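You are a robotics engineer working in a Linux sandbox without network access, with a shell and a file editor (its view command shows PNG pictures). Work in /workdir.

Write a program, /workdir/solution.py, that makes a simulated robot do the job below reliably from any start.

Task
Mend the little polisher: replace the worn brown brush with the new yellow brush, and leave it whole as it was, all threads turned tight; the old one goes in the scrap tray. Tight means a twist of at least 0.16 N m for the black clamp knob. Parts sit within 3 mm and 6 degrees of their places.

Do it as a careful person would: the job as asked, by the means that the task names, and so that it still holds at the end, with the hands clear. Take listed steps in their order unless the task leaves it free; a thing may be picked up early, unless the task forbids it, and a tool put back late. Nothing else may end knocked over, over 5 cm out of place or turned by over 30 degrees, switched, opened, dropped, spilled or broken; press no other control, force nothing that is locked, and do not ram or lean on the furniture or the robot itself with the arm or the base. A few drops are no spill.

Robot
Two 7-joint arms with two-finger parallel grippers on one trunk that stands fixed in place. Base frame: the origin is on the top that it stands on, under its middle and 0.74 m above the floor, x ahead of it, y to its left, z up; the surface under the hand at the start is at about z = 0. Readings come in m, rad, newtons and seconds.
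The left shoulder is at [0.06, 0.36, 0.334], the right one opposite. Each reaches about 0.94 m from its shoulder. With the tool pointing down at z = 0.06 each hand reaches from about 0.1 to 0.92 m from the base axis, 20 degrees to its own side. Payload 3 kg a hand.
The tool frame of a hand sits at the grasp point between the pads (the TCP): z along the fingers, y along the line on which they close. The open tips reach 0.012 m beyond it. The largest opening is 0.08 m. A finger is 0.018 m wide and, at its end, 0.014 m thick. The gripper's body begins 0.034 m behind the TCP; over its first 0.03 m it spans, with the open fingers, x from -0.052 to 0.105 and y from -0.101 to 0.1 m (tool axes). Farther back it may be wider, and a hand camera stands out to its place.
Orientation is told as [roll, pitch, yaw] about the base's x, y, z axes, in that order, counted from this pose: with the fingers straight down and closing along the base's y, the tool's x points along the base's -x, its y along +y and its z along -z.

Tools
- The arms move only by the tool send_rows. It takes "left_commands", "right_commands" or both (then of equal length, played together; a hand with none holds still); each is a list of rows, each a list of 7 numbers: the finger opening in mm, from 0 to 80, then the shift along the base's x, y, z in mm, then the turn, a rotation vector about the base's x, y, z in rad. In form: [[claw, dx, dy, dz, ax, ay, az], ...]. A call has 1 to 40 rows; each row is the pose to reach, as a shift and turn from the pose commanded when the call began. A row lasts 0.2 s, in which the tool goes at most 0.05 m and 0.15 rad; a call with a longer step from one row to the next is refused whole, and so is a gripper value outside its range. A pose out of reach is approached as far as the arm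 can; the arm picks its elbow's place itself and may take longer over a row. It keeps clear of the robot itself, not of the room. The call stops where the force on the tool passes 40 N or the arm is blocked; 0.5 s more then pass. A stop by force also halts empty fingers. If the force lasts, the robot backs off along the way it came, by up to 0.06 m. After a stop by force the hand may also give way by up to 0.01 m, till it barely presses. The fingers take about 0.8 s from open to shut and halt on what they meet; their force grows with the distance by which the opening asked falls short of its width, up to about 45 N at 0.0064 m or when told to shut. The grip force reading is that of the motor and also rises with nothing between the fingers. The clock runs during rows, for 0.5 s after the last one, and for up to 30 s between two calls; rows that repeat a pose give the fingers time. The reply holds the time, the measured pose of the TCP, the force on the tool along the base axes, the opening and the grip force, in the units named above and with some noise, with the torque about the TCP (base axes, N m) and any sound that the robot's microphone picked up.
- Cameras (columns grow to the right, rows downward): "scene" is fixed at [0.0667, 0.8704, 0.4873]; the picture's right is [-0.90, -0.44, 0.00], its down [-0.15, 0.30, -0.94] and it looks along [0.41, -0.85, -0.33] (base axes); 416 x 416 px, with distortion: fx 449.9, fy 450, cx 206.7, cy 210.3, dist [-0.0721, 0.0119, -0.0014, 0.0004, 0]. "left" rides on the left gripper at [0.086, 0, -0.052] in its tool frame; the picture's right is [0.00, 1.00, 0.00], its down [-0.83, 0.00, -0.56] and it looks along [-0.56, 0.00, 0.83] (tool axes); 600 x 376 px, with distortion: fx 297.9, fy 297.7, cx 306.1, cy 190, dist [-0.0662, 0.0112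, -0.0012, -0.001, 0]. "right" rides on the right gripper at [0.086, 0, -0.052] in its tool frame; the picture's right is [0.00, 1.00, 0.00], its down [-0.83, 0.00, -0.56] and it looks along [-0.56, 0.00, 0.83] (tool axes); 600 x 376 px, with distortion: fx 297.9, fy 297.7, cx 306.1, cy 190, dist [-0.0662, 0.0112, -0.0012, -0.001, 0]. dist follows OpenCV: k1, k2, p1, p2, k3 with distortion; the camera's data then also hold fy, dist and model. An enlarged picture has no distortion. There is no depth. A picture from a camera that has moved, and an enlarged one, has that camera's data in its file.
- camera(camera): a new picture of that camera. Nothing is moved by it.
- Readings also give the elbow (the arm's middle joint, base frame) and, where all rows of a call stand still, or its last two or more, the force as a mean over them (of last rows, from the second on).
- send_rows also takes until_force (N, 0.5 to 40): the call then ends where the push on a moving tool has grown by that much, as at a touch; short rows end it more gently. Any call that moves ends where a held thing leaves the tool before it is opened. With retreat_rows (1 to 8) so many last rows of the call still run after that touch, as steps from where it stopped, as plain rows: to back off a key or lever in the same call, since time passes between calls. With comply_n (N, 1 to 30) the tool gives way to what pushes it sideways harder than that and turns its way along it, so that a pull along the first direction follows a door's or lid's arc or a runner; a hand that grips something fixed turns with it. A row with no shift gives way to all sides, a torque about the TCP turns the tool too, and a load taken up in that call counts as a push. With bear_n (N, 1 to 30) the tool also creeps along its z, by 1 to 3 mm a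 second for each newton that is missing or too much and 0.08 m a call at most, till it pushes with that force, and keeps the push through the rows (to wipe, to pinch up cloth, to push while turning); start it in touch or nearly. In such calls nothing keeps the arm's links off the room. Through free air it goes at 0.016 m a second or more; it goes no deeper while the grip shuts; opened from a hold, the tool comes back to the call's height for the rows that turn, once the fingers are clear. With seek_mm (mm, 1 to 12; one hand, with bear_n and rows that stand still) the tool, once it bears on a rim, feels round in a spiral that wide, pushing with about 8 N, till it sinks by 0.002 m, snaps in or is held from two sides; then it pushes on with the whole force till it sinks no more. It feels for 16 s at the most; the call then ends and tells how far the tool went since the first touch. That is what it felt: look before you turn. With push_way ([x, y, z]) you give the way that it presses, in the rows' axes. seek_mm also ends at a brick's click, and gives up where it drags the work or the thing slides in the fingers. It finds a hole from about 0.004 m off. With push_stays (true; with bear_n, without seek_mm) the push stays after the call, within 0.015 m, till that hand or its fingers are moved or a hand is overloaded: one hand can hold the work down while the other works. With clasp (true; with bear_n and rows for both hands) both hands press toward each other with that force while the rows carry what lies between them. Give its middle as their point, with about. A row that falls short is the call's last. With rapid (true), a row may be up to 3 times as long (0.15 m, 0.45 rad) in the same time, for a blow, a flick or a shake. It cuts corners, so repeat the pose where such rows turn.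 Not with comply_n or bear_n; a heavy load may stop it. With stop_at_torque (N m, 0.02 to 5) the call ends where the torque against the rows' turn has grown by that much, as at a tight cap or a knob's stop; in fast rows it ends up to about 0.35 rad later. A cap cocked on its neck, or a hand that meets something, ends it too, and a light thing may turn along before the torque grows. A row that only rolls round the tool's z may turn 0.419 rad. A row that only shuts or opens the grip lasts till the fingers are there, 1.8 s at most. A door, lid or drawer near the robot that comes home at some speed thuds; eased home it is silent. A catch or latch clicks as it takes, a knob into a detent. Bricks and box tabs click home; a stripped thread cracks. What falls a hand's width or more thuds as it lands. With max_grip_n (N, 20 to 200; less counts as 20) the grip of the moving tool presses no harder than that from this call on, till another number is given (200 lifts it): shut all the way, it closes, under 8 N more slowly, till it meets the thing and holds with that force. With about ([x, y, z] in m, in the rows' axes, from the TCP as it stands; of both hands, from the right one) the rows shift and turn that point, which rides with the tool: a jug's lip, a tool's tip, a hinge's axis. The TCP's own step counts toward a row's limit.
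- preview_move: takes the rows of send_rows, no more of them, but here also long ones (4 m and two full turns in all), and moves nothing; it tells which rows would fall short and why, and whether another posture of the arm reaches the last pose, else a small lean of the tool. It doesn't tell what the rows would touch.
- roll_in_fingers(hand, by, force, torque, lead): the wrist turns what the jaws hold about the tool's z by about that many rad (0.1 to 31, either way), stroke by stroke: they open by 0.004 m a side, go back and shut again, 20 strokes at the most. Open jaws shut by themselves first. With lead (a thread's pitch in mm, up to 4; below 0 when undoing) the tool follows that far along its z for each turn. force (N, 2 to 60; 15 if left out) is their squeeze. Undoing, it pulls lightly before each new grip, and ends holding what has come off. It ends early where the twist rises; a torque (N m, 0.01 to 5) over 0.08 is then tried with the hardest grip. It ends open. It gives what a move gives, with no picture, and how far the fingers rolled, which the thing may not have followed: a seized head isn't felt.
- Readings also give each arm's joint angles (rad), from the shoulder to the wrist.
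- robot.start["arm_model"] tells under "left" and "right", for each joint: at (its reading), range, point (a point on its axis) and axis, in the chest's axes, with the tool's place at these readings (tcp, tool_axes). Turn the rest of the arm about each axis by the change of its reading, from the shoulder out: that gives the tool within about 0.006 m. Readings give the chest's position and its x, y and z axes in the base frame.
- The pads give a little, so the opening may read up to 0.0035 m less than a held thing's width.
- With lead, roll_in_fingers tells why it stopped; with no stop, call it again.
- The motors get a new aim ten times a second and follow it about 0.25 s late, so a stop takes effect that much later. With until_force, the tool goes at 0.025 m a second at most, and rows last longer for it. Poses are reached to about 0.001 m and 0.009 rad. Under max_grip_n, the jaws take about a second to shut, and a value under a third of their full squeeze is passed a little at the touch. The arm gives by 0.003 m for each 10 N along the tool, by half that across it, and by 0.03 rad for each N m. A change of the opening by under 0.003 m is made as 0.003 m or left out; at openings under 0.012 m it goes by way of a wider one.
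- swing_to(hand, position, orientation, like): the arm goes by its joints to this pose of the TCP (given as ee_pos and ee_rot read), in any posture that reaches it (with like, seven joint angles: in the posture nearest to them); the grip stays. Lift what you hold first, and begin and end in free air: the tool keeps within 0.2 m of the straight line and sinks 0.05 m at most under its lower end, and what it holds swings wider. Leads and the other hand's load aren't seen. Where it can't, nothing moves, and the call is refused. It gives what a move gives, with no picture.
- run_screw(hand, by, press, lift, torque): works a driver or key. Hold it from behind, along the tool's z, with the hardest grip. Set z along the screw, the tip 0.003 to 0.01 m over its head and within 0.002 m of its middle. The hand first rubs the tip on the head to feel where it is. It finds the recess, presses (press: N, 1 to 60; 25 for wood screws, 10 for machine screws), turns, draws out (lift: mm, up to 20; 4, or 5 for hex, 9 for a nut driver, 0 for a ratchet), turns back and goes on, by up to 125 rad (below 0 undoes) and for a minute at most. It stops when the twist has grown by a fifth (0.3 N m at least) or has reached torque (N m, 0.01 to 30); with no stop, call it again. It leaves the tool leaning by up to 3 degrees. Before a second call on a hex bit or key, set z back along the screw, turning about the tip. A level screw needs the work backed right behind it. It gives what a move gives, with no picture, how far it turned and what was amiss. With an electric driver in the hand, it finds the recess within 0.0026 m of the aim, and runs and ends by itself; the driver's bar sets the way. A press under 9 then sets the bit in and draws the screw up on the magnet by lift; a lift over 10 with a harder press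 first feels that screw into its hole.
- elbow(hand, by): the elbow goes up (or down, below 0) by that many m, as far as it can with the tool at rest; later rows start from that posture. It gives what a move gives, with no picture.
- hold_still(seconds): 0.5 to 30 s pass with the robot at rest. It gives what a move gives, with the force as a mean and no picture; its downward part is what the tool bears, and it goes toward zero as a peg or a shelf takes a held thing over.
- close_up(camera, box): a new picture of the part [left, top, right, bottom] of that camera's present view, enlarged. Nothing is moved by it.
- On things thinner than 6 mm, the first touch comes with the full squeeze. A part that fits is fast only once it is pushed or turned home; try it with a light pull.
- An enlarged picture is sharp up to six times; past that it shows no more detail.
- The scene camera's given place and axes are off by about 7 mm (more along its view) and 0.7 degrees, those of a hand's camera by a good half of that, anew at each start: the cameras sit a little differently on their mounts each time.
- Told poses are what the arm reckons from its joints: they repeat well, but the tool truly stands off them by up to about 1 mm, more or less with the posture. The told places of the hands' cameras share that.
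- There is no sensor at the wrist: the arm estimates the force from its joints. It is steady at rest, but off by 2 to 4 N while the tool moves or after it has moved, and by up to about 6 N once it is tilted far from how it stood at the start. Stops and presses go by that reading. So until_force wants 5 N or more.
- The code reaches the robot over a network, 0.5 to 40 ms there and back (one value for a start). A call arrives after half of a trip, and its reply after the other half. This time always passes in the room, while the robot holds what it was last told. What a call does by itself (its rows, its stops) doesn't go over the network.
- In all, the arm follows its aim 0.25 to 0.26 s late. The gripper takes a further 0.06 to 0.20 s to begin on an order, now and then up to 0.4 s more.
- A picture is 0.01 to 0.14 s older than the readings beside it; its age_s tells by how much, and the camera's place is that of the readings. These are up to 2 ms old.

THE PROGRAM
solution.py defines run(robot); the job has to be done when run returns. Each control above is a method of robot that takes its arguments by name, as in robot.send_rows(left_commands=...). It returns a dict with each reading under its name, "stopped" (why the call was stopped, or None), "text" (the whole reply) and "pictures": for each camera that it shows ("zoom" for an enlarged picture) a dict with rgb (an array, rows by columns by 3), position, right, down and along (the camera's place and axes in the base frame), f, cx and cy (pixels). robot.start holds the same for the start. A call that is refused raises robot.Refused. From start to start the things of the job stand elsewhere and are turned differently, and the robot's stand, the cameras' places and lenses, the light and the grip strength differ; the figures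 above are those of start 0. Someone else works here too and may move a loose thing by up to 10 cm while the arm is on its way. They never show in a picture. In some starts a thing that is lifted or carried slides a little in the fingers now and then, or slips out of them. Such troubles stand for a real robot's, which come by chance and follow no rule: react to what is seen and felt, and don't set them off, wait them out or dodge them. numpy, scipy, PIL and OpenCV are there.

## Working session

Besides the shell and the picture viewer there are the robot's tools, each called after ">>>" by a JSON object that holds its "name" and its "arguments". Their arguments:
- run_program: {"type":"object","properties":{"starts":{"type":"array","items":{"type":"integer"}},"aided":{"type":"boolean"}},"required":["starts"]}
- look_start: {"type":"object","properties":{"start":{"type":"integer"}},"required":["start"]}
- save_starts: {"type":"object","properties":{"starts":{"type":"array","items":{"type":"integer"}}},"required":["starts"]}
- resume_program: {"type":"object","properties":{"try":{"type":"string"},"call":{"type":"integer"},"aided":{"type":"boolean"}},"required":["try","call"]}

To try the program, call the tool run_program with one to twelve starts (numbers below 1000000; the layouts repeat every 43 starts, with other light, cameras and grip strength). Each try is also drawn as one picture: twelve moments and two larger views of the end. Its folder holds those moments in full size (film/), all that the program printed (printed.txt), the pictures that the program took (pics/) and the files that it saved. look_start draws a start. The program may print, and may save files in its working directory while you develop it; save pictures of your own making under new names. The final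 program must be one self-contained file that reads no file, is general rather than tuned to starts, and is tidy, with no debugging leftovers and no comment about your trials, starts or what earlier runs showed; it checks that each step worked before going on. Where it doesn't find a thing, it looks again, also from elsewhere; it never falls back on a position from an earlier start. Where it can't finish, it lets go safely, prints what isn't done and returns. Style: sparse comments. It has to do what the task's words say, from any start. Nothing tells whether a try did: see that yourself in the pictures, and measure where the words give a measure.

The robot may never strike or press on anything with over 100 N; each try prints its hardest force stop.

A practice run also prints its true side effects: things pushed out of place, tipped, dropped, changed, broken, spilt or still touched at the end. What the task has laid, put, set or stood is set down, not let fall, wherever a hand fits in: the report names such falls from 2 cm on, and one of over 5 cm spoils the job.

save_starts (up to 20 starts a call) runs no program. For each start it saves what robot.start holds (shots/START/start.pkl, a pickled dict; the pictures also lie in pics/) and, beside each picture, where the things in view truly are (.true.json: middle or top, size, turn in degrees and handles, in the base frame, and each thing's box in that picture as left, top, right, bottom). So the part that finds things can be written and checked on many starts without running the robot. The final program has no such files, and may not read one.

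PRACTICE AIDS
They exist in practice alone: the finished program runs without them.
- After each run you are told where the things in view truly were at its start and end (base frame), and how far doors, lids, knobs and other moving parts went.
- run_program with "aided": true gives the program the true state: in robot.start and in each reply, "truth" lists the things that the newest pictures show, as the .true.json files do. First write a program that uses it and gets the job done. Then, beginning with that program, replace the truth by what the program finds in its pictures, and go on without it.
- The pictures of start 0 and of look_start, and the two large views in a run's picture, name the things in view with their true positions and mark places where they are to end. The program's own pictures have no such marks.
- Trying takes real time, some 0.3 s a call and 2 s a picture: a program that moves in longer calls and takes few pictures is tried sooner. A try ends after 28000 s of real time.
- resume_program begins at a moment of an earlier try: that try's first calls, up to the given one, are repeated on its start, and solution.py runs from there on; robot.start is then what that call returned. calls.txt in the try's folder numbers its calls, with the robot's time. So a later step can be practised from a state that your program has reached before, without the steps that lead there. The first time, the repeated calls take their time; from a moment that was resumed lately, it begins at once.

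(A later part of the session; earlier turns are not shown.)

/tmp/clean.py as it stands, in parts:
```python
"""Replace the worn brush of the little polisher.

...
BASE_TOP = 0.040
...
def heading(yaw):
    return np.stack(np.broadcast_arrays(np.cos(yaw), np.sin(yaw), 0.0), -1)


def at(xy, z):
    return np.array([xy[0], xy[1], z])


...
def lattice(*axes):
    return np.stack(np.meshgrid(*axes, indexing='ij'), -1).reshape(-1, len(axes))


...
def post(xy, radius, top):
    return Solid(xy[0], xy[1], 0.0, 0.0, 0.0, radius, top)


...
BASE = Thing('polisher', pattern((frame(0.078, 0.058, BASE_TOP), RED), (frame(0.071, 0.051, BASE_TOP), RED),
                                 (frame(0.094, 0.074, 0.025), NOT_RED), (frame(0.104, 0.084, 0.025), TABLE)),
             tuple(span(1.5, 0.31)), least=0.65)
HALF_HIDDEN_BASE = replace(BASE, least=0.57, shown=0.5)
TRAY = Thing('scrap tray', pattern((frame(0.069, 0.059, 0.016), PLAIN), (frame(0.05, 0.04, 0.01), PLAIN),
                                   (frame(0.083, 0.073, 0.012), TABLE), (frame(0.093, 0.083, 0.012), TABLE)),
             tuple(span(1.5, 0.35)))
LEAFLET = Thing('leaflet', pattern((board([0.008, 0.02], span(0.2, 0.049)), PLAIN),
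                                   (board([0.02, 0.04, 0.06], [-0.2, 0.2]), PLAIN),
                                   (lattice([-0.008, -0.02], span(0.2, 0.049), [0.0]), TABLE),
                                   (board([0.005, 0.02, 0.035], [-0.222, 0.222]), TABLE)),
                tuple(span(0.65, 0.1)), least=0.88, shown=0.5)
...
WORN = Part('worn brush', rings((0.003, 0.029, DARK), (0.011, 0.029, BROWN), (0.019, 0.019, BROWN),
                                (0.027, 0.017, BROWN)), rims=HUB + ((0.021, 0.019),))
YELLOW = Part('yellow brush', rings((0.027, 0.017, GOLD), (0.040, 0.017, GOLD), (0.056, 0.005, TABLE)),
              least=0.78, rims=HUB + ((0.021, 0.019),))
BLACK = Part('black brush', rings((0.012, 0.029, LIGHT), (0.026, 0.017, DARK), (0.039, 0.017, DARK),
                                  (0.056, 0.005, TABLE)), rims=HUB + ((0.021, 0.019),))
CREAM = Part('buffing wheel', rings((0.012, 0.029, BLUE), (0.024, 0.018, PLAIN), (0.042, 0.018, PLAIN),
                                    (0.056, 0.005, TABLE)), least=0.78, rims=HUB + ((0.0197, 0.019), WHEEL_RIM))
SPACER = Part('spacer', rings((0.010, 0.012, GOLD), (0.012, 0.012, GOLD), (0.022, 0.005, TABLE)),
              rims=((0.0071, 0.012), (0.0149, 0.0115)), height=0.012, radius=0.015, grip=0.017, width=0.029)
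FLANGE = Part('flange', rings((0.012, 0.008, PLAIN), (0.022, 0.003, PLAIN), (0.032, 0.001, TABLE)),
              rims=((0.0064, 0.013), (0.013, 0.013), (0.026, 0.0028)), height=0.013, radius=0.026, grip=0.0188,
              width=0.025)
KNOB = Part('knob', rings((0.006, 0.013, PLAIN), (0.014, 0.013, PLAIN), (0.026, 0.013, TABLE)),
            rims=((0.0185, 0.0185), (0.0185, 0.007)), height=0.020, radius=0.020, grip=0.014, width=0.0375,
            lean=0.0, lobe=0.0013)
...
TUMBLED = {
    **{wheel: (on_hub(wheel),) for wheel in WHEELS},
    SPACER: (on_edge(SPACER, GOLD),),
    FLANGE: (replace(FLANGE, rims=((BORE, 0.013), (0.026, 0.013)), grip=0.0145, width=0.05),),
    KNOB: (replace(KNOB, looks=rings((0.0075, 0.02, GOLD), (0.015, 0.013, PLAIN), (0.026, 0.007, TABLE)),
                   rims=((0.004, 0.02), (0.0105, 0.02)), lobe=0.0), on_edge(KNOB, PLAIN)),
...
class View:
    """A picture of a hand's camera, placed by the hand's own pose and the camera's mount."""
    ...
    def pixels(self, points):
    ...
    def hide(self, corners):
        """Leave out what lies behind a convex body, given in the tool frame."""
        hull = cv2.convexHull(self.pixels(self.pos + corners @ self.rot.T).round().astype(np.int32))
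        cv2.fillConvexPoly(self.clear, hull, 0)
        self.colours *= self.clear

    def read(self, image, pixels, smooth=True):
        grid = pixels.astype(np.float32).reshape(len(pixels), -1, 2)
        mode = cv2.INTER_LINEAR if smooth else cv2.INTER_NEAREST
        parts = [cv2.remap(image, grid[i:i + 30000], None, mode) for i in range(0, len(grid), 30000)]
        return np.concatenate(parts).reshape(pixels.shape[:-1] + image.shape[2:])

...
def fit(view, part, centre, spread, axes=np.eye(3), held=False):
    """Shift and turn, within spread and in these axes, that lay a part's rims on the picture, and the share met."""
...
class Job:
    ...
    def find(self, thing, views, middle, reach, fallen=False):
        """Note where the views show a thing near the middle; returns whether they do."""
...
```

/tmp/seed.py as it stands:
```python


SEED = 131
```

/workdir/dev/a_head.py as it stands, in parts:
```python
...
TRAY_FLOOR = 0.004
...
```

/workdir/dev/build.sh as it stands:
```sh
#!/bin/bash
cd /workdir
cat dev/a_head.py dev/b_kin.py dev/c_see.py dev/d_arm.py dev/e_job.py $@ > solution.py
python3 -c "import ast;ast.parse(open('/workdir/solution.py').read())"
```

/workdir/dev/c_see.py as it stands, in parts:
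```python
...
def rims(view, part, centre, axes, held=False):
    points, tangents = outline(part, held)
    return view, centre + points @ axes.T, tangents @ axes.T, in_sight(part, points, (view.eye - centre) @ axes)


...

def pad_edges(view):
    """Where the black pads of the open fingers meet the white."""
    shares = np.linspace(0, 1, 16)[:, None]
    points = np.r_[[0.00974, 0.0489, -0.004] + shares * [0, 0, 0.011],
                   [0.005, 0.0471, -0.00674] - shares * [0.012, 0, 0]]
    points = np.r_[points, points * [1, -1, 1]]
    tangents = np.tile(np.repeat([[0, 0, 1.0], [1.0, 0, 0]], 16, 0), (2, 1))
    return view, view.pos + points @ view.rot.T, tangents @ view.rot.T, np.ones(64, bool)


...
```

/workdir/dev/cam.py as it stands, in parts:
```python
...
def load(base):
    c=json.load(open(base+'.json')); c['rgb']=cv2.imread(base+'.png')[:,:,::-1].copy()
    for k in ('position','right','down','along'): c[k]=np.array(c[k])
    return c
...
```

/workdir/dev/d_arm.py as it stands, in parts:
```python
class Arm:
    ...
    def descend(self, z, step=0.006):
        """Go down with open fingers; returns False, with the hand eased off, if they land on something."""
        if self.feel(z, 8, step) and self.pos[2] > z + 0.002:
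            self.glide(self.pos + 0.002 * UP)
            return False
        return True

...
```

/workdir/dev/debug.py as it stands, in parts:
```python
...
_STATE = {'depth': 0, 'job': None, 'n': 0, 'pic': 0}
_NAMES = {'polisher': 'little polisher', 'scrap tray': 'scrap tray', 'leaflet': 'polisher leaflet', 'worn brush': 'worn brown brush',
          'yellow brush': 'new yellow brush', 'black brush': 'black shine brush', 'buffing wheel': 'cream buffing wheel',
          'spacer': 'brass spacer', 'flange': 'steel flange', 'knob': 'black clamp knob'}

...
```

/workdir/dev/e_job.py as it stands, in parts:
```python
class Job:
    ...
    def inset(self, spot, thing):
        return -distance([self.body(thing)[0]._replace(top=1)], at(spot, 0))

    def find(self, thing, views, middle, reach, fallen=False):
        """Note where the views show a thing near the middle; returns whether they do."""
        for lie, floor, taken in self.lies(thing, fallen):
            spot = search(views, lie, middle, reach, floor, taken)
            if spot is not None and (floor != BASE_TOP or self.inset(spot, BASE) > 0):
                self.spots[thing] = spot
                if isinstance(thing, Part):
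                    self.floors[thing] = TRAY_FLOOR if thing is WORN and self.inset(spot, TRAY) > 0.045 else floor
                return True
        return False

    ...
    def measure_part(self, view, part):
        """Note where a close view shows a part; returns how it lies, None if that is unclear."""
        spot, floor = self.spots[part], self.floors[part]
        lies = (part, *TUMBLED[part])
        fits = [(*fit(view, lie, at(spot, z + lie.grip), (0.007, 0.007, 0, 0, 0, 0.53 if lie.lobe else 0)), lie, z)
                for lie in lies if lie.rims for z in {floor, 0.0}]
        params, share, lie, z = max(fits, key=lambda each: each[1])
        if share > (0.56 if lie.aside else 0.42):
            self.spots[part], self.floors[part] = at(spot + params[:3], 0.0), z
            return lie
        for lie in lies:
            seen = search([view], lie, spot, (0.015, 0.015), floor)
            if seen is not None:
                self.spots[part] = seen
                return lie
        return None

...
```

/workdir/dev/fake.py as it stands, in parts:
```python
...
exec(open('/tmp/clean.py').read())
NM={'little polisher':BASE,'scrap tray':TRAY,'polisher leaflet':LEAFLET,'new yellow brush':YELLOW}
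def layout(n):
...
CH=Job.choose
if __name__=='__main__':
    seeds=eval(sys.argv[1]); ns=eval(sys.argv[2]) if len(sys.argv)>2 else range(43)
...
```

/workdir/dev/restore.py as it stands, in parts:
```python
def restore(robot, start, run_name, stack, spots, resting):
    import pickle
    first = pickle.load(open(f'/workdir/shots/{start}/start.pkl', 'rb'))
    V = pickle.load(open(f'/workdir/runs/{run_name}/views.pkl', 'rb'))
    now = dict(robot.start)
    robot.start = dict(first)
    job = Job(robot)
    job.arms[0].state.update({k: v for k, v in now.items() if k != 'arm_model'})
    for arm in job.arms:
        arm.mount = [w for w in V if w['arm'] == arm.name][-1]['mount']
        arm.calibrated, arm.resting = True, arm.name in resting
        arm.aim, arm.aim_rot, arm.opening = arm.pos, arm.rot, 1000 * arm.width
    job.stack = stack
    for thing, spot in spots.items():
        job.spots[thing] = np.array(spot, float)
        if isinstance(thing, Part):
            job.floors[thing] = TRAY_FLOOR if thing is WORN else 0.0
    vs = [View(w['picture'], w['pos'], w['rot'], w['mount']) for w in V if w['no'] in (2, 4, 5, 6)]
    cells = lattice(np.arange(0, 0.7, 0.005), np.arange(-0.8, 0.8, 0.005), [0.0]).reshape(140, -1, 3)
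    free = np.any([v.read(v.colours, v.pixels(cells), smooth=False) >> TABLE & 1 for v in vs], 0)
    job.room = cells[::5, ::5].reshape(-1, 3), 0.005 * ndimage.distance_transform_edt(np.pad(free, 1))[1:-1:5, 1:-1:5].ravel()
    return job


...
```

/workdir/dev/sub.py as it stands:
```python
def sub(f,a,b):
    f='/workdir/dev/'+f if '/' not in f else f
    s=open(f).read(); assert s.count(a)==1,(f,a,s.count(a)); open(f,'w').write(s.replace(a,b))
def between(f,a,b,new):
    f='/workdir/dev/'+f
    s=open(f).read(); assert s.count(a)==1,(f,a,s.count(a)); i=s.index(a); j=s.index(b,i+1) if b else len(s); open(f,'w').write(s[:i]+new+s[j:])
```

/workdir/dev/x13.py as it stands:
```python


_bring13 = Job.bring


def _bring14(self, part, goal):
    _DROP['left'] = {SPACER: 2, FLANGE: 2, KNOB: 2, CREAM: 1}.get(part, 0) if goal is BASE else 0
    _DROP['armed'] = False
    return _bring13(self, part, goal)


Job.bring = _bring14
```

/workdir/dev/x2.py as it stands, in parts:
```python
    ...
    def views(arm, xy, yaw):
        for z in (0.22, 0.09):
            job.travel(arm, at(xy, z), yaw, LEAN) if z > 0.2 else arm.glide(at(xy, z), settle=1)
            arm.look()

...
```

```bash
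cd /workdir && cat > /tmp/fp.py <<'EOF'
import sys,pickle,glob,multiprocessing as mp,collections
exec(open(sys.argv[1]).read())
NM={'little polisher':BASE,'scrap tray':TRAY,'polisher leaflet':LEAFLET,'new yellow brush':YELLOW,'worn brown brush':WORN,'black shine brush':BLACK,'cream buffing wheel':CREAM,'brass spacer':SPACER,'steel flange':FLANGE,'black clamp knob':KNOB}
def one(d):
    V=pickle.load(open(d+'/views.pkl','rb')); out=[]; n=0
    for w in V[8::2]:
        T=w['truth']
        if w['held'] or 'little polisher' not in T or w['pos'][2]<0.2: continue
        job=Job.__new__(Job); job.spots={}; job.floors={}; job.decoys=[]; job.stack=[]
        b=np.array(T['little polisher']['centre'])
        for name,t in T.items():
            if name not in NM: continue
            th=NM[name]; c=np.array(t.get('centre',t.get('top'))); a=np.radians(t['yaw'])
            if th is LEAFLET: a+=np.pi/2; c=c-0.0965*heading(a)
            if isinstance(th,Part) and c[2]>0.05: job.stack.append(th); continue
            job.spots[th]=np.array([c[0],c[1],a])
            if isinstance(th,Part): job.floors[th]=0.0
        if TRAY not in job.spots: continue
        v=View(w['picture'],w['pos'],w['rot'],w['mount']); pad=w['width']/2
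        for side in (-1,1):
            v.hide(lattice([-0.011,0.011],side*(pad+np.array([0,0.016])),[-0.008,0.012]))
            v.hide(np.r_[lattice([-0.011,0.011],side*(pad+np.array([0.006,0.018])),[-0.006]),lattice([-0.013,0.013],side*(pad+np.array([0.012,0.04])),[-0.035])])
        for part in (SPACER,FLANGE,KNOB):
            keep=dict(job.spots),dict(job.floors)
            job.decoys=[post(job.spots[part],part.radius,1)] if part in job.spots else []
            n+=1
            if job.find(part,[v],b,(0.16,0.16),fallen=True):
                s=job.spots[part]; rel=Rot.from_euler('z',-job.spots[BASE][2]).apply(at(s-b,0))[:2]
                out.append((d.split('/')[-1],w['no'],part.name,job.floors[part],s.round(3).tolist(),rel.round(3).tolist()))
            job.spots,job.floors=keep
    return n,out
if __name__=='__main__':
    D=sorted(glob.glob('/workdir/runs/041_*')+glob.glob('/workdir/runs/056_*'))
    with mp.Pool(2) as P: R=P.map(one,D)
    print(sum(n for n,_ in R),'searches',collections.Counter((o[2],o[3]) for _,O in R for o in O))
    pickle.dump([o for _,O in R for o in O],open(sys.argv[2],'wb'))
EOF
cp solution.py /tmp/clean.py; time python3 /tmp/fp.py dev/bak3/clean.py /tmp/fp_old.pkl; python3 /tmp/fp.py /tmp/clean.py /tmp/fp_new.pkl; python3 -c "
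import pickle
o={x[:3] for x in pickle.load(open('/tmp/fp_old.pkl','rb'))}
for x in [x for x in pickle.load(open('/tmp/fp_new.pkl','rb')) if x[:3] not in o][:25]: print(x)"
```

```text
726 searches Counter({('knob', 0.0): 22, ('flange', 0.0): 4, ('spacer', 0.0): 1})
726 searches Counter({('knob', 0.0): 20, ('knob', 0.04): 11, ('flange', 0.04): 3, ('flange', 0.0): 3, ('spacer', 0.0): 1})
('041_start4301', 29, 'flange', 0.04, [0.204, -0.23, 0.0], [0.055, -0.015])
('041_start4308', 29, 'flange', 0.04, [0.136, -0.129, 0.0], [-0.054, -0.034])
('041_start4308', 29, 'knob', 0.04, [0.14, -0.144, 0.0], [-0.043, -0.044])
('041_start4308', 49, 'knob', 0.04, [0.226, -0.191, 0.0], [0.055, -0.037])
('041_start8609', 23, 'knob', 0.04, [0.255, -0.015, 0.0], [0.065, -0.037])
('041_start8623', 29, 'flange', 0.04, [0.236, -0.237, 0.0], [0.009, -0.026])
('041_start8625', 21, 'knob', 0.04, [0.292, -0.186, 0.0], [-0.053, -0.034])
('041_start8625', 23, 'knob', 0.04, [0.285, -0.196, 0.0], [-0.05, -0.045])
('041_start8625', 25, 'knob', 0.04, [0.288, -0.196, 0.0], [-0.048, -0.043])
('041_start8635', 9, 'knob', 0.04, [0.294, -0.097, 0.0], [0.056, -0.038])
('041_start8635', 13, 'knob', 0.04, [0.294, -0.097, 0.0], [0.055, -0.038])
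('041_start8635', 17, 'knob', 0.04, [0.293, -0.097, 0.0], [0.056, -0.039])
('056_start17209', 25, 'knob', 0.04, [0.265, -0.012, 0.0], [0.055, -0.036])
('056_start17210', 25, 'knob', 0.0, [0.302, -0.297, 0.0], [0.095, -0.018])
('056_start17210', 35, 'knob', 0.0, [0.294, -0.302, 0.0], [0.1, -0.026])
('056_start17214', 69, 'knob', 0.04, [0.304, -0.017, 0.0], [-0.064, -0.039])
('056_start17214', 83, 'knob', 0.0, [0.239, -0.187, 0.0], [0.112, 0.002])
real	0m48.630s
user	1m15.246s
sys	0m18.126s
```

```bash
cd /workdir && cat > /tmp/t.py <<'EOF'
import pickle
exec(open('/tmp/clean.py').read())
P={'knob':KNOB,'flange':FLANGE,'spacer':SPACER}
def share(d,no,part,xy):
    w=[w for w in pickle.load(open(f'/workdir/runs/{d}/views.pkl','rb')) if w['no']==no][0]; v=View(w['picture'],w['pos'],w['rot'],w['mount'])
    px=v.pixels(at(xy,0.05))
    if not (10<px[0]<590 and 10<px[1]<280): return None
    return round(max(fit(v,lie,at(xy,BASE_TOP+lie.grip),(0.007,0.007,0,0,0,0.53 if lie.lobe else 0))[1] for lie in (part,*TUMBLED[part]) if lie.rims),2), round(float(np.linalg.norm(v.eye-at(xy,0.04))),2)
print('false',[share(x[0],x[1],P[x[2]],x[4]) for x in pickle.load(open('/tmp/fp_new.pkl','rb')) if x[3]])
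for d in ('059_start17214','058_start17214','056_start17210'):
  for name,full in (('knob','black clamp knob'),('flange','steel flange'),('spacer','brass spacer')):
    o=[share(d,w['no'],P[name],w['truth'][full]['centre']) for w in pickle.load(open(f'/workdir/runs/{d}/views.pkl','rb')) if full in w['truth'] and 0.04<w['truth'][full]['centre'][2]<0.052 and not w['held'] and w['pos'][2]>0.2]
    print(d,name,[x for x in o if x])
EOF
python3 /tmp/t.py 2>&1 | sed 's/np.float64//g'
```

```text
false [((0.08), 0.35), ((0.15), 0.36), ((0.2), 0.35), ((0.31), 0.29), None, ((0.11), 0.34), None, None, None, None, ((0.35), 0.34), ((0.37), 0.34), None, None]
059_start17214 knob [((0.66), 0.25), ((0.65), 0.25), ((0.2), 0.28), ((0.15), 0.24)]
059_start17214 flange [((0.73), 0.28), ((0.74), 0.28)]
059_start17214 spacer [((0.92), 0.28), ((0.85), 0.28)]
058_start17214 knob []
058_start17214 flange [((0.68), 0.28), ((0.72), 0.28), ((0.91), 0.28), ((0.94), 0.28), ((0.78), 0.28), ((0.67), 0.24), ((0.71), 0.24), ((0.63), 0.25), ((0.58), 0.32), ((0.62), 0.32), ((0.68), 0.32), ((0.7), 0.3), ((0.67), 0.34)]
058_start17214 spacer [((0.69), 0.28), ((0.84), 0.28)]
056_start17210 knob []
056_start17210 flange []
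056_start17210 spacer [((0.85), 0.28), ((0.57), 0.44)]
```

```bash
cd /workdir && cat > /tmp/ed.py <<'EOF'
exec(open('/workdir/dev/sub.py').read())
A,C,D,E=('a_head.py','c_see.py','d_arm.py','e_job.py')
sub(C,"def pad_edges(view):",'''def fit_lying(view, part, spot, floor):
    return fit(view, part, at(spot, floor + part.grip), (0.007, 0.007, 0, 0, 0, 0.53 if part.lobe else 0))


def pad_edges(view):''')
sub(E,"""        fits = [(*fit(view, lie, at(spot, z + lie.grip), (0.007, 0.007, 0, 0, 0, 0.53 if lie.lobe else 0)), lie, z)
                for lie in lies if lie.rims for z in {floor, 0.0}]
""","""        fits = [(*fit_lying(view, lie, spot, z), lie, z) for lie in lies if lie.rims for z in {floor, 0.0}]
""")
between(E,"            if spot is not None and (floor != BASE_TOP","        return False",'''            if spot is None:
                continue
            # A gleam on the polisher's top can have a part's colours, but not its rims.
            if floor == BASE_TOP and (self.inset(spot, BASE) < 0 or fit_lying(views[0], lie, spot, floor)[1] < 0.45):
                continue
            self.spots[thing] = spot
            if isinstance(thing, Part):
                self.floors[thing] = TRAY_FLOOR if thing is WORN and self.inset(spot, TRAY) > 0.045 else floor
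            return True
''')
EOF
python3 /tmp/ed.py; dev/build.sh; cp solution.py /tmp/clean.py; awk 'length>120' solution.py; python3 /tmp/fp.py /tmp/clean.py /tmp/fp_new.pkl;  python3 -c "
import pickle
for x in pickle.load(open('/tmp/fp_new.pkl','rb')): print(x)" | cut -c1-100
```

```text
726 searches Counter({('knob', 0.0): 20, ('flange', 0.0): 3, ('spacer', 0.0): 1})
('041_start8606', 71, 'knob', 0.0, [0.221, -0.243, 0.0], [0.144, -0.005])
('041_start8606', 73, 'knob', 0.0, [0.221, -0.243, 0.0], [0.145, -0.006])
('041_start8609', 55, 'knob', 0.0, [0.238, -0.13, 0.0], [0.128, 0.062])
('041_start8610', 53, 'knob', 0.0, [0.307, -0.32, 0.0], [0.118, -0.013])
('041_start8623', 29, 'knob', 0.0, [0.21, -0.098, 0.373], [-0.131, -0.048])
('041_start8626', 19, 'flange', 0.0, [0.411, -0.05, 0.0], [0.008, 0.092])
('041_start8626', 19, 'knob', 0.0, [0.412, -0.052, 0.0], [0.01, 0.093])
('041_start8630', 41, 'knob', 0.0, [0.279, -0.264, 0.0], [0.112, 0.044])
('041_start8630', 61, 'flange', 0.0, [0.26, -0.297, 0.0], [0.149, 0.037])
('041_start8630', 61, 'knob', 0.0, [0.157, -0.246, -0.735], [0.137, -0.077])
('041_start8642', 49, 'knob', 0.0, [0.076, -0.094, 0.0], [0.06, -0.136])
('041_start8642', 53, 'flange', 0.0, [0.077, -0.099, 0.0], [0.065, -0.134])
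('041_start8642', 53, 'knob', 0.0, [0.077, -0.093, 0.0], [0.059, -0.135])
('056_start17209', 41, 'knob', 0.0, [0.395, 0.101, -0.044], [-0.11, -0.086])
('056_start17209', 49, 'spacer', 0.0, [0.317, -0.164, 0.323], [0.069, 0.124])
('056_start17209', 49, 'knob', 0.0, [0.364, 0.1, -0.406], [-0.08, -0.098])
('056_start17209', 63, 'knob', 0.0, [0.392, 0.065, 0.0], [-0.092, -0.054])
('056_start17209', 85, 'knob', 0.0, [0.367, -0.124, 0.0], [0.007, 0.108])
('056_start17210', 25, 'knob', 0.0, [0.302, -0.297, 0.0], [0.095, -0.018])
('056_start17210', 35, 'knob', 0.0, [0.294, -0.302, 0.0], [0.1, -0.026])
('056_start17210', 45, 'knob', 0.0, [0.251, -0.337, 0.0], [0.136, -0.069])
('056_start17214', 65, 'knob', 0.0, [0.232, -0.213, 0.0], [0.138, 0.011])
('056_start17214', 83, 'knob', 0.0, [0.239, -0.187, 0.0], [0.112, 0.002])
('056_start17214', 87, 'knob', 0.0, [0.422, -0.161, 0.0], [-0.011, 0.14])
```

```bash
cd /workdir && mkdir -p dev/bak4 && cp dev/[a-e]_*.py dev/bak4/ && dev/build.sh dev/debug.py /tmp/seed.py dev/drop.py dev/x13.py
```

```text
(no output)
```

>>> {"name": "run_program", "arguments": {"starts": [17206,17209,17210,17216,17220,17225], "aided": true}}

```text
start 17206: the program ran to its end; ended at 988 s after 582 calls; force stops 1, the hardest at 40 N; side effects: sp flange was dropped, not set down; sp spacer was dropped, not set down; picture: runs/066_start17206/film.png
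truly, at the start (base frame, m): little polisher middle [0.224, -0.098, 0.085], turned -89.0 degrees; new yellow brush middle [0.196, -0.321, 0.015], turned 80.0 degrees; black shine brush middle [0.224, -0.098, 0.102], turned -89.0 degrees; cream buffing wheel middle [0.224, -0.098, 0.131], turned -89.0 degrees; steel flange middle [0.224, -0.098, 0.152], turned -89.0 degrees; black clamp knob middle [0.224, -0.098, 0.169], turned -89.0 degrees; worn brown brush middle [0.224, -0.098, 0.061], turned -89.0 degrees; scrap tray top [0.26, 0.135, 0.004], turned -90.0 degrees; polisher leaflet middle [0.519, -0.207, 0.133], turned -100.0 degrees; shoelace box middle [0.7, -0.58, 0.05], turned -97.0 degrees
truly, at the end (base frame, m): little polisher middle [0.224, -0.098, 0.085], turned -89.0 degrees; new yellow brush middle [0.224, -0.098, 0.061], turned 104.0 degrees; black shine brush middle [0.225, -0.098, 0.102], turned -35.0 degrees; cream buffing wheel middle [0.224, -0.098, 0.131], turned 7.0 degrees; steel flange middle [0.224, -0.098, 0.152], turned -44.0 degrees; black clamp knob middle [0.224, -0.098, 0.169], turned 64.0 degrees; worn brown brush middle [0.257, 0.139, 0.019], turned -159.0 degrees
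The spacer has slipped from the fingers.
The spacer has slipped from the fingers.
The buffing wheel has slipped from the fingers.
The flange has slipped from the fingers.
The flange has slipped from the fingers.
The knob has slipped from the fingers.
The knob has slipped from the fingers.
The polisher is mended.
calls 582 pics 92 time 988.4 cpu 25

start 17209: the program ran to its end; ended at 1090 s after 615 calls; force stops 0; side effects: sp flange was dropped, not set down; sp spacer was dropped, not set down; picture: runs/066_start17209/film.png
truly, at the start (base frame, m): little polisher middle [0.33, -0.022, 0.085], turned -156.0 degrees; new yellow brush middle [0.281, -0.275, 0.015], turned 156.0 degrees; black shine brush middle [0.33, -0.022, 0.102], turned -156.0 degrees; cream buffing wheel middle [0.33, -0.022, 0.131], turned -156.0 degrees; steel flange middle [0.33, -0.022, 0.152], turned -156.0 degrees; black clamp knob middle [0.33, -0.022, 0.169], turned -156.0 degrees; worn brown brush middle [0.33, -0.022, 0.061], turned -156.0 degrees; scrap tray top [0.26, 0.235, 0.004], turned -90.0 degrees; polisher leaflet middle [0.602, 0.05, 0.133], turned -86.0 degrees; waterproofing spray can middle [0.71, 0.53, 0.095], turned -90.0 degrees; leather grease tin middle [0.69, 0.42, 0.018], turned -60.0 degrees
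truly, at the end (base frame, m): little polisher middle [0.33, -0.022, 0.085], turned -156.0 degrees; new yellow brush middle [0.33, -0.022, 0.061], turned -31.0 degrees; black shine brush middle [0.33, -0.022, 0.102], turned -163.0 degrees; cream buffing wheel middle [0.33, -0.022, 0.131], turned -147.0 degrees; steel flange middle [0.33, -0.022, 0.152], turned -176.0 degrees; black clamp knob middle [-0.034, -0.254, 0.019], turned -129.0 degrees; worn brown brush middle [0.255, 0.235, 0.019], turned -43.0 degrees; scrap tray top [0.26, 0.235, 0.004], turned -90.0 degrees
The buffing wheel has slipped from the fingers.
The spacer has slipped from the fingers.
The spacer has slipped from the fingers.
The buffing wheel has slipped from the fingers.
The flange has slipped from the fingers.
The flange has slipped from the fingers.
The knob has slipped from the fingers.
The knob has slipped from the fingers.
Stopped: the knob can't be brought to its place. Not done: fit the knob, tighten the knob.
calls 615 pics 132 time 1089.8 cpu 48

start 17210: the program ran to its end; ended at 1024 s after 526 calls; force stops 0; side effects: sp spacer was dropped, not set down; sp flange was dropped, not set down; picture: runs/066_start17210/film.png
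truly, at the start (base frame, m): little polisher middle [0.322, -0.202, 0.085], turned -91.0 degrees; new yellow brush middle [0.181, -0.456, 0.015], turned -84.0 degrees; black shine brush middle [0.322, -0.202, 0.102], turned -91.0 degrees; cream buffing wheel middle [0.322, -0.202, 0.131], turned -91.0 degrees; steel flange middle [0.322, -0.202, 0.152], turned -91.0 degrees; black clamp knob middle [0.322, -0.202, 0.169], turned -91.0 degrees; worn brown brush middle [0.322, -0.202, 0.061], turned -91.0 degrees; scrap tray top [0.26, 0.035, 0.004], turned -90.0 degrees; polisher leaflet middle [0.63, -0.064, 0.133], turned -88.0 degrees
truly, at the end (base frame, m): little polisher middle [0.322, -0.202, 0.085], turned -92.0 degrees; new yellow brush middle [0.322, -0.202, 0.061], turned -14.0 degrees; black shine brush middle [0.322, -0.202, 0.102], turned -96.0 degrees; cream buffing wheel middle [0.322, -0.202, 0.131], turned 57.0 degrees; steel flange middle [0.322, -0.202, 0.152], turned 78.0 degrees; black clamp knob middle [0.322, -0.202, 0.169], turned -165.0 degrees; worn brown brush middle [0.257, 0.039, 0.019], turned -5.0 degrees; scrap tray top [0.26, 0.035, 0.004], turned -90.0 degrees
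The spacer has slipped from the fingers.
The spacer has slipped from the fingers.
The buffing wheel has slipped from the fingers.
The flange has slipped from the fingers.
The flange has slipped from the fingers.
The knob has slipped from the fingers.
The knob has slipped from the fingers.
The polisher is mended.
calls 526 pics 88 time 1024.3 cpu 21

start 17216: the program ran to its end; ended at 999 s after 563 calls; force stops 0; side effects: sp knob on the floor; sp flange was dropped, not set down; sp spacer was dropped, not set down; picture: runs/066_start17216/film.png
truly, at the start (base frame, m): little polisher middle [0.249, -0.143, 0.085], turned -85.0 degrees; new yellow brush middle [0.233, -0.359, 0.015], turned 33.0 degrees; black shine brush middle [0.249, -0.143, 0.102], turned -85.0 degrees; cream buffing wheel middle [0.249, -0.143, 0.131], turned -85.0 degrees; steel flange middle [0.249, -0.143, 0.152], turned -85.0 degrees; black clamp knob middle [0.249, -0.143, 0.169], turned -85.0 degrees; worn brown brush middle [0.249, -0.143, 0.061], turned -85.0 degrees; scrap tray top [0.26, 0.135, 0.004], turned -90.0 degrees; polisher leaflet middle [0.593, -0.088, 0.133], turned -83.0 degrees
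truly, at the end (base frame, m): little polisher middle [0.249, -0.143, 0.085], turned -85.0 degrees; new yellow brush middle [0.249, -0.143, 0.061], turned 83.0 degrees; black shine brush middle [0.249, -0.143, 0.102], turned -94.0 degrees; cream buffing wheel middle [0.249, -0.143, 0.131], turned -90.0 degrees; steel flange middle [0.249, -0.143, 0.152], turned -41.0 degrees; black clamp knob middle [-0.152, -1.142, -0.73], turned -69.0 degrees; worn brown brush middle [0.257, 0.137, 0.019], turned 175.0 degrees; scrap tray top [0.26, 0.135, 0.004], turned -90.0 degrees
The spacer has slipped from the fingers.
The spacer has slipped from the fingers.
The buffing wheel has slipped from the fingers.
The flange has slipped from the fingers.
The flange has slipped from the fingers.
The knob has slipped from the fingers.
The knob has slipped from the fingers.
Stopped: the knob can't be brought to its place. Not done: fit the knob, tighten the knob.
calls 563 pics 110 time 998.8 cpu 32

start 17220: the program ran to its end; ended at 881 s after 541 calls; force stops 0; side effects: sp flange was dropped, not set down; sp spacer was dropped, not set down; picture: runs/066_start17220/film.png
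truly, at the start (base frame, m): little polisher middle [0.145, -0.157, 0.085], turned -103.0 degrees; new yellow brush middle [0.285, -0.359, 0.015], turned 146.0 degrees; black shine brush middle [0.145, -0.157, 0.102], turned -103.0 degrees; cream buffing wheel middle [0.145, -0.157, 0.131], turned -103.0 degrees; steel flange middle [0.145, -0.157, 0.152], turned -103.0 degrees; black clamp knob middle [0.145, -0.157, 0.169], turned -103.0 degrees; scrap tray top [0.21, 0.085, 0.004], turned -90.0 degrees; polisher leaflet middle [0.517, -0.095, 0.133], turned -91.0 degrees
truly, at the end (base frame, m): little polisher middle [0.145, -0.157, 0.085], turned -103.0 degrees; new yellow brush middle [0.146, -0.157, 0.061], turned 112.0 degrees; black shine brush middle [0.146, -0.157, 0.102], turned -166.0 degrees; cream buffing wheel middle [0.146, -0.157, 0.131], turned -98.0 degrees; steel flange middle [0.145, -0.157, 0.152], turned -10.0 degrees; black clamp knob middle [0.145, -0.157, 0.169], turned -106.0 degrees; worn brown brush middle [0.208, 0.089, 0.019], turned 157.0 degrees; scrap tray top [0.21, 0.085, 0.004], turned -90.0 degrees
The yellow brush has slipped from the fingers.
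The spacer has slipped from the fingers.
The spacer has slipped from the fingers.
The buffing wheel has slipped from the fingers.
The flange has slipped from the fingers.
The flange has slipped from the fingers.
The knob has slipped from the fingers.
The knob has slipped from the fingers.
The polisher is mended.
calls 541 pics 91 time 881.2 cpu 20

start 17225: the program ran to its end; ended at 1067 s after 598 calls; force stops 0; side effects: none; picture: runs/066_start17225/film.png
truly, at the start (base frame, m): little polisher middle [0.352, -0.203, 0.085], turned -49.0 degrees; new yellow brush middle [0.228, -0.479, 0.015], turned -109.0 degrees; black shine brush middle [0.352, -0.204, 0.102], turned -49.0 degrees; cream buffing wheel middle [0.352, -0.204, 0.131], turned -49.0 degrees; steel flange middle [0.352, -0.204, 0.152], turned -49.0 degrees; black clamp knob middle [0.352, -0.203, 0.169], turned -49.0 degrees; worn brown brush middle [0.352, -0.204, 0.061], turned -49.0 degrees; scrap tray top [0.26, 0.035, 0.004], turned -90.0 degrees; polisher leaflet middle [0.619, -0.225, 0.133], turned -79.0 degrees; scrap tray middle [0.26, 0.035, 0.011], turned -90.0 degrees
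truly, at the end (base frame, m): little polisher middle [0.352, -0.204, 0.085], turned -49.0 degrees; new yellow brush middle [0.352, -0.203, 0.061], turned -45.0 degrees; black shine brush middle [0.352, -0.203, 0.102], turned -44.0 degrees; cream buffing wheel middle [0.352, -0.203, 0.131], turned -125.0 degrees; steel flange middle [0.352, -0.203, 0.152], turned -38.0 degrees; black clamp knob middle [0.258, -0.245, 0.01], turned -108.0 degrees; worn brown brush middle [0.257, 0.033, 0.019], turned -118.0 degrees; scrap tray top [0.26, 0.035, 0.004], turned -90.0 degrees
The spacer has slipped from the fingers.
The spacer has slipped from the fingers.
The buffing wheel has slipped from the fingers.
The flange has slipped from the fingers.
The flange has slipped from the fingers.
The knob has slipped from the fingers.
The knob has slipped from the fingers.
Stopped: the knob can't be brought to its place. Not done: fit the knob, tighten the knob.
calls 598 pics 118 time 1067.2 cpu 36
```

```bash
cd /workdir && grep "limit\|blocked" runs/066_*/log.txt | sed 's/  */ /g' | cut -c1-210; tac runs/066_start17225/log.txt | sed '/DROP/q' | tac | grep -v "fit(\|touch(\|off aim\|vault\|travel(\|parking\|mount" | sed 's/  */ /g' | cut -c1-150 | head -42;  echo; tac runs/066_start17209/log.txt | sed '/DROP/q' | tac | grep  "True\|LANDED\|grasp\|raised" | sed 's/  */ /g' | cut -c1-150 | head -24
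```

```text
runs/066_start17206/log.txt: 388.1 #224 [send_rows right pos=[ 0.2339,-0.0795, 0.2189] F=[ 1.8, 5.4,-1.6] w=0.0299 stop=stopped in row 7 (right hand): the force on the tool passed its limit ]
 769.7 #458 DROP knob from [ 0.2714,-0.238 , 0.22 ]
 769.7 #458 !! travel raised Slip <<run_path>.Arm object at 0x7ff0c15712b0> line 1613
 769.7 #458 !! lookout raised Slip <<run_path>.Arm object at 0x7ff0c15712b0> line 1613
 769.7 #458 !! reach_spindle raised Slip <<run_path>.Arm object at 0x7ff0c15712b0> line 1613
 769.7 #458 !! put_on raised Slip <<run_path>.Arm object at 0x7ff0c15712b0> line 1613
 769.7 #458 recover(knob,left,[ 0.2654,-0.2359, 0.2201])
 771.5 #461 find(knob,(view84),[ 0.2654,-0.2359, 0.2201],(0.1300,0.1300)) -> True spot=[ 0.2591,-0.2467, 0. ] err_mm=[ 1.1 -1.7] cpu 0.0
 771.5 #461 LANDED knob [0.258, -0.245, 0.01] tilt 0
 771.5 #461 choose(knob,polisher) -> (left,0.0000,None) cpu 0.4
 771.5 #461 pick_up(left,knob,0.0000)
 772.7 #462 [fell short left at [ 0.2654,-0.2359, 0.2201] yaw -1.28 wanted [ 0.2654,-0.2359, 0.36 ] rot 0.00 q [ 1.201, 0.363, 0.042, 1.876,-0.024, 0.
 778.0 #465 [fell short left at [ 0.2589,-0.2467, 0.3297] yaw 0.10 wanted [ 0.2591,-0.2467, 0.22 ] rot 0.00 q [ 1.208, 0.278, 0.052, 1.709,-0.012, 1.1
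 784.7 #468 !! baulk raised Again line 647
 784.7 #468 !! travel raised Again line 647
 784.7 #468 !! pick_up raised Again line 647
 784.7 #468 choose(knob,polisher) -> (left,0.0000,None) cpu 0.5
 784.7 #468 pick_up(left,knob,0.0000)
 799.5 #472 find(knob,(view85),[ 0.2591,-0.2467, 0. ],(0.1300,0.1300)) -> True spot=[ 0.2587,-0.2468, 0. ] err_mm=[ 0.7 -1.8] cpu 0.0
 802.2 #474 measure_part(view86,knob) -> knob spot=[ 0.2588,-0.2449, 0. ] err_mm=[0.8 0.1] cpu 0.1
 804.3 #476 [send_rows left pos=[ 0.2579,-0.2465, 0.0474] F=[-4. ,-3.4, 1.3] w=0.0552 stop=stopped in row 3 (left hand): the force on the tool changed
 808.8 #479 grasp(left,knob,knob) -> False cpu 0.0
 809.8 #480 !! pick_up raised Again line 1227
 809.8 #480 hunt(left,knob,[ 0.2588,-0.2449, 0. ])
 817.4 #483 find(knob,(view87),[ 0.3588,-0.2449, 0.38 ],(0.3500,0.3500)) -> False spot=[ 0.2588,-0.2449, 0. ] err_mm=[0.8 0.1] cpu 0.8
 820.8 #485 find(knob,(view88),[ 0.3313,-0.0585, 0.38 ],(0.3500,0.3500)) -> False spot=[ 0.2588,-0.2449, 0. ] err_mm=[0.8 0.1] cpu 0.8
 828.4 #489 find(knob,(view89),[ 0.3313,-0.4313, 0.38 ],(0.3500,0.3500)) -> False spot=[ 0.2588,-0.2449, 0. ] err_mm=[0.8 0.1] cpu 0.7
 833.7 #493 find(knob,(view90),[ 0.156,-0.183, 0.38 ],(0.3500,0.3500)) -> True spot=[0.0449,0.0676,0. ] err_mm=[-213.1 312.6] cpu 0.1
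 833.7 #493 hunt -> True
 833.7 #493 !! choose raised Again line 1066
 840.6 #496 choose(knob,polisher) -> (right,0.7854,None) cpu 0.2
 840.6 #496 pick_up(right,knob,0.7854)
 853.3 #500 find(knob,(view91),[0.0449,0.0676,0. ],(0.1300,0.1300)) -> True spot=[ 0.0765,-0.0449, 0. ] err_mm=[-181.5 200.1] cpu 0.0
 853.3 #500 !! pick_up raised Again line 1207
 853.3 #500 hunt(left,knob,[ 0.0765,-0.0449, 0. ])
 870.8 #506 find(knob,(view92),[ 0.1765,-0.0449, 0.38 ],(0.3500,0.3500)) -> True spot=[ 0.3971,-0.2957, 0. ] err_mm=[139.1 -50.7] cpu 0.1
 870.8 #506 hunt -> True
 870.8 #506 !! choose raised Again line 1066
 878.2 #510 choose(knob,polisher) -> (right,0.7854,None) cpu 0.4
 878.2 #510 pick_up(right,knob,0.7854)
 883.2 #512 find(knob,(view93),[ 0.3971,-0.2957, 0. ],(0.1300,0.1300)) -> False spot=[ 0.3971,-0.2957, 0. ] err_mm=[139.1 -50.7] cpu 0.1
 883.2 #512 hunt(right,knob,[ 0.3971,-0.2957, 0. ])
 886.1 #514 find(knob,(view94),[ 0.4971,-0.2957, 0.38 ],(0.3500,0.3500)) -> False spot=[ 0.3971,-0.2957, 0. ] err_mm=[139.1 -50.7] cpu 0.8

 726.0 #441 !! travel raised Slip <<run_path>.Arm object at 0x7fa29a2892b0> line 1613
 726.0 #441 !! lookout raised Slip <<run_path>.Arm object at 0x7fa29a2892b0> line 1613
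 726.0 #441 !! reach_spindle raised Slip <<run_path>.Arm object at 0x7fa29a2892b0> line 1613
 726.0 #441 !! put_on raised Slip <<run_path>.Arm object at 0x7fa29a2892b0> line 1613
 744.1 #450 find(knob,(view87),[0.3374,0.1186,0.38 ],(0.3500,0.3500)) -> True spot=[0.1177,0.3599,0. ] err_mm=[151.7 613.9] cpu 0.1
 744.1 #450 hunt -> True
 744.1 #450 LANDED knob [-0.034, -0.254, 0.019] tilt 90
 759.3 #457 find(knob,(view90),[0.1902,0.1735,0.38 ],(0.3500,0.3500)) -> True spot=[ 0.0322,-0.0682, 0. ] err_mm=[ 66.2 185.8] cpu 0.1
 759.3 #457 hunt -> True
 759.3 #457 !! choose raised Again line 1066
 764.6 #461 find(knob,(view91),[ 0.0322,-0.0682, 0. ],(0.1300,0.1300)) -> True spot=[0.0686,0.0458,0. ] err_mm=[102.6 299.8] cpu 0.0
 764.6 #461 !! pick_up raised Again line 1207
 777.6 #469 find(knob,(view94),[ 0.1411,-0.1407, 0.38 ],(0.3500,0.3500)) -> True spot=[-0.0361,-0.2557, 0. ] err_mm=[-2.1 -1.7] cpu 0.1
 777.6 #469 hunt -> True
 777.6 #469 !! choose raised Again line 1066
 791.4 #478 !! baulk raised Again line 647
 791.4 #478 !! travel raised Again line 647
 791.4 #478 !! hunt raised Again line 647
 791.4 #478 !! choose raised Again line 647
 816.3 #490 !! baulk raised Again line 647
 816.3 #490 !! travel raised Again line 647
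 816.3 #490 !! hunt raised Again line 647
 816.3 #490 !! choose raised Again line 647
 840.5 #502 !! baulk raised Again line 647
```

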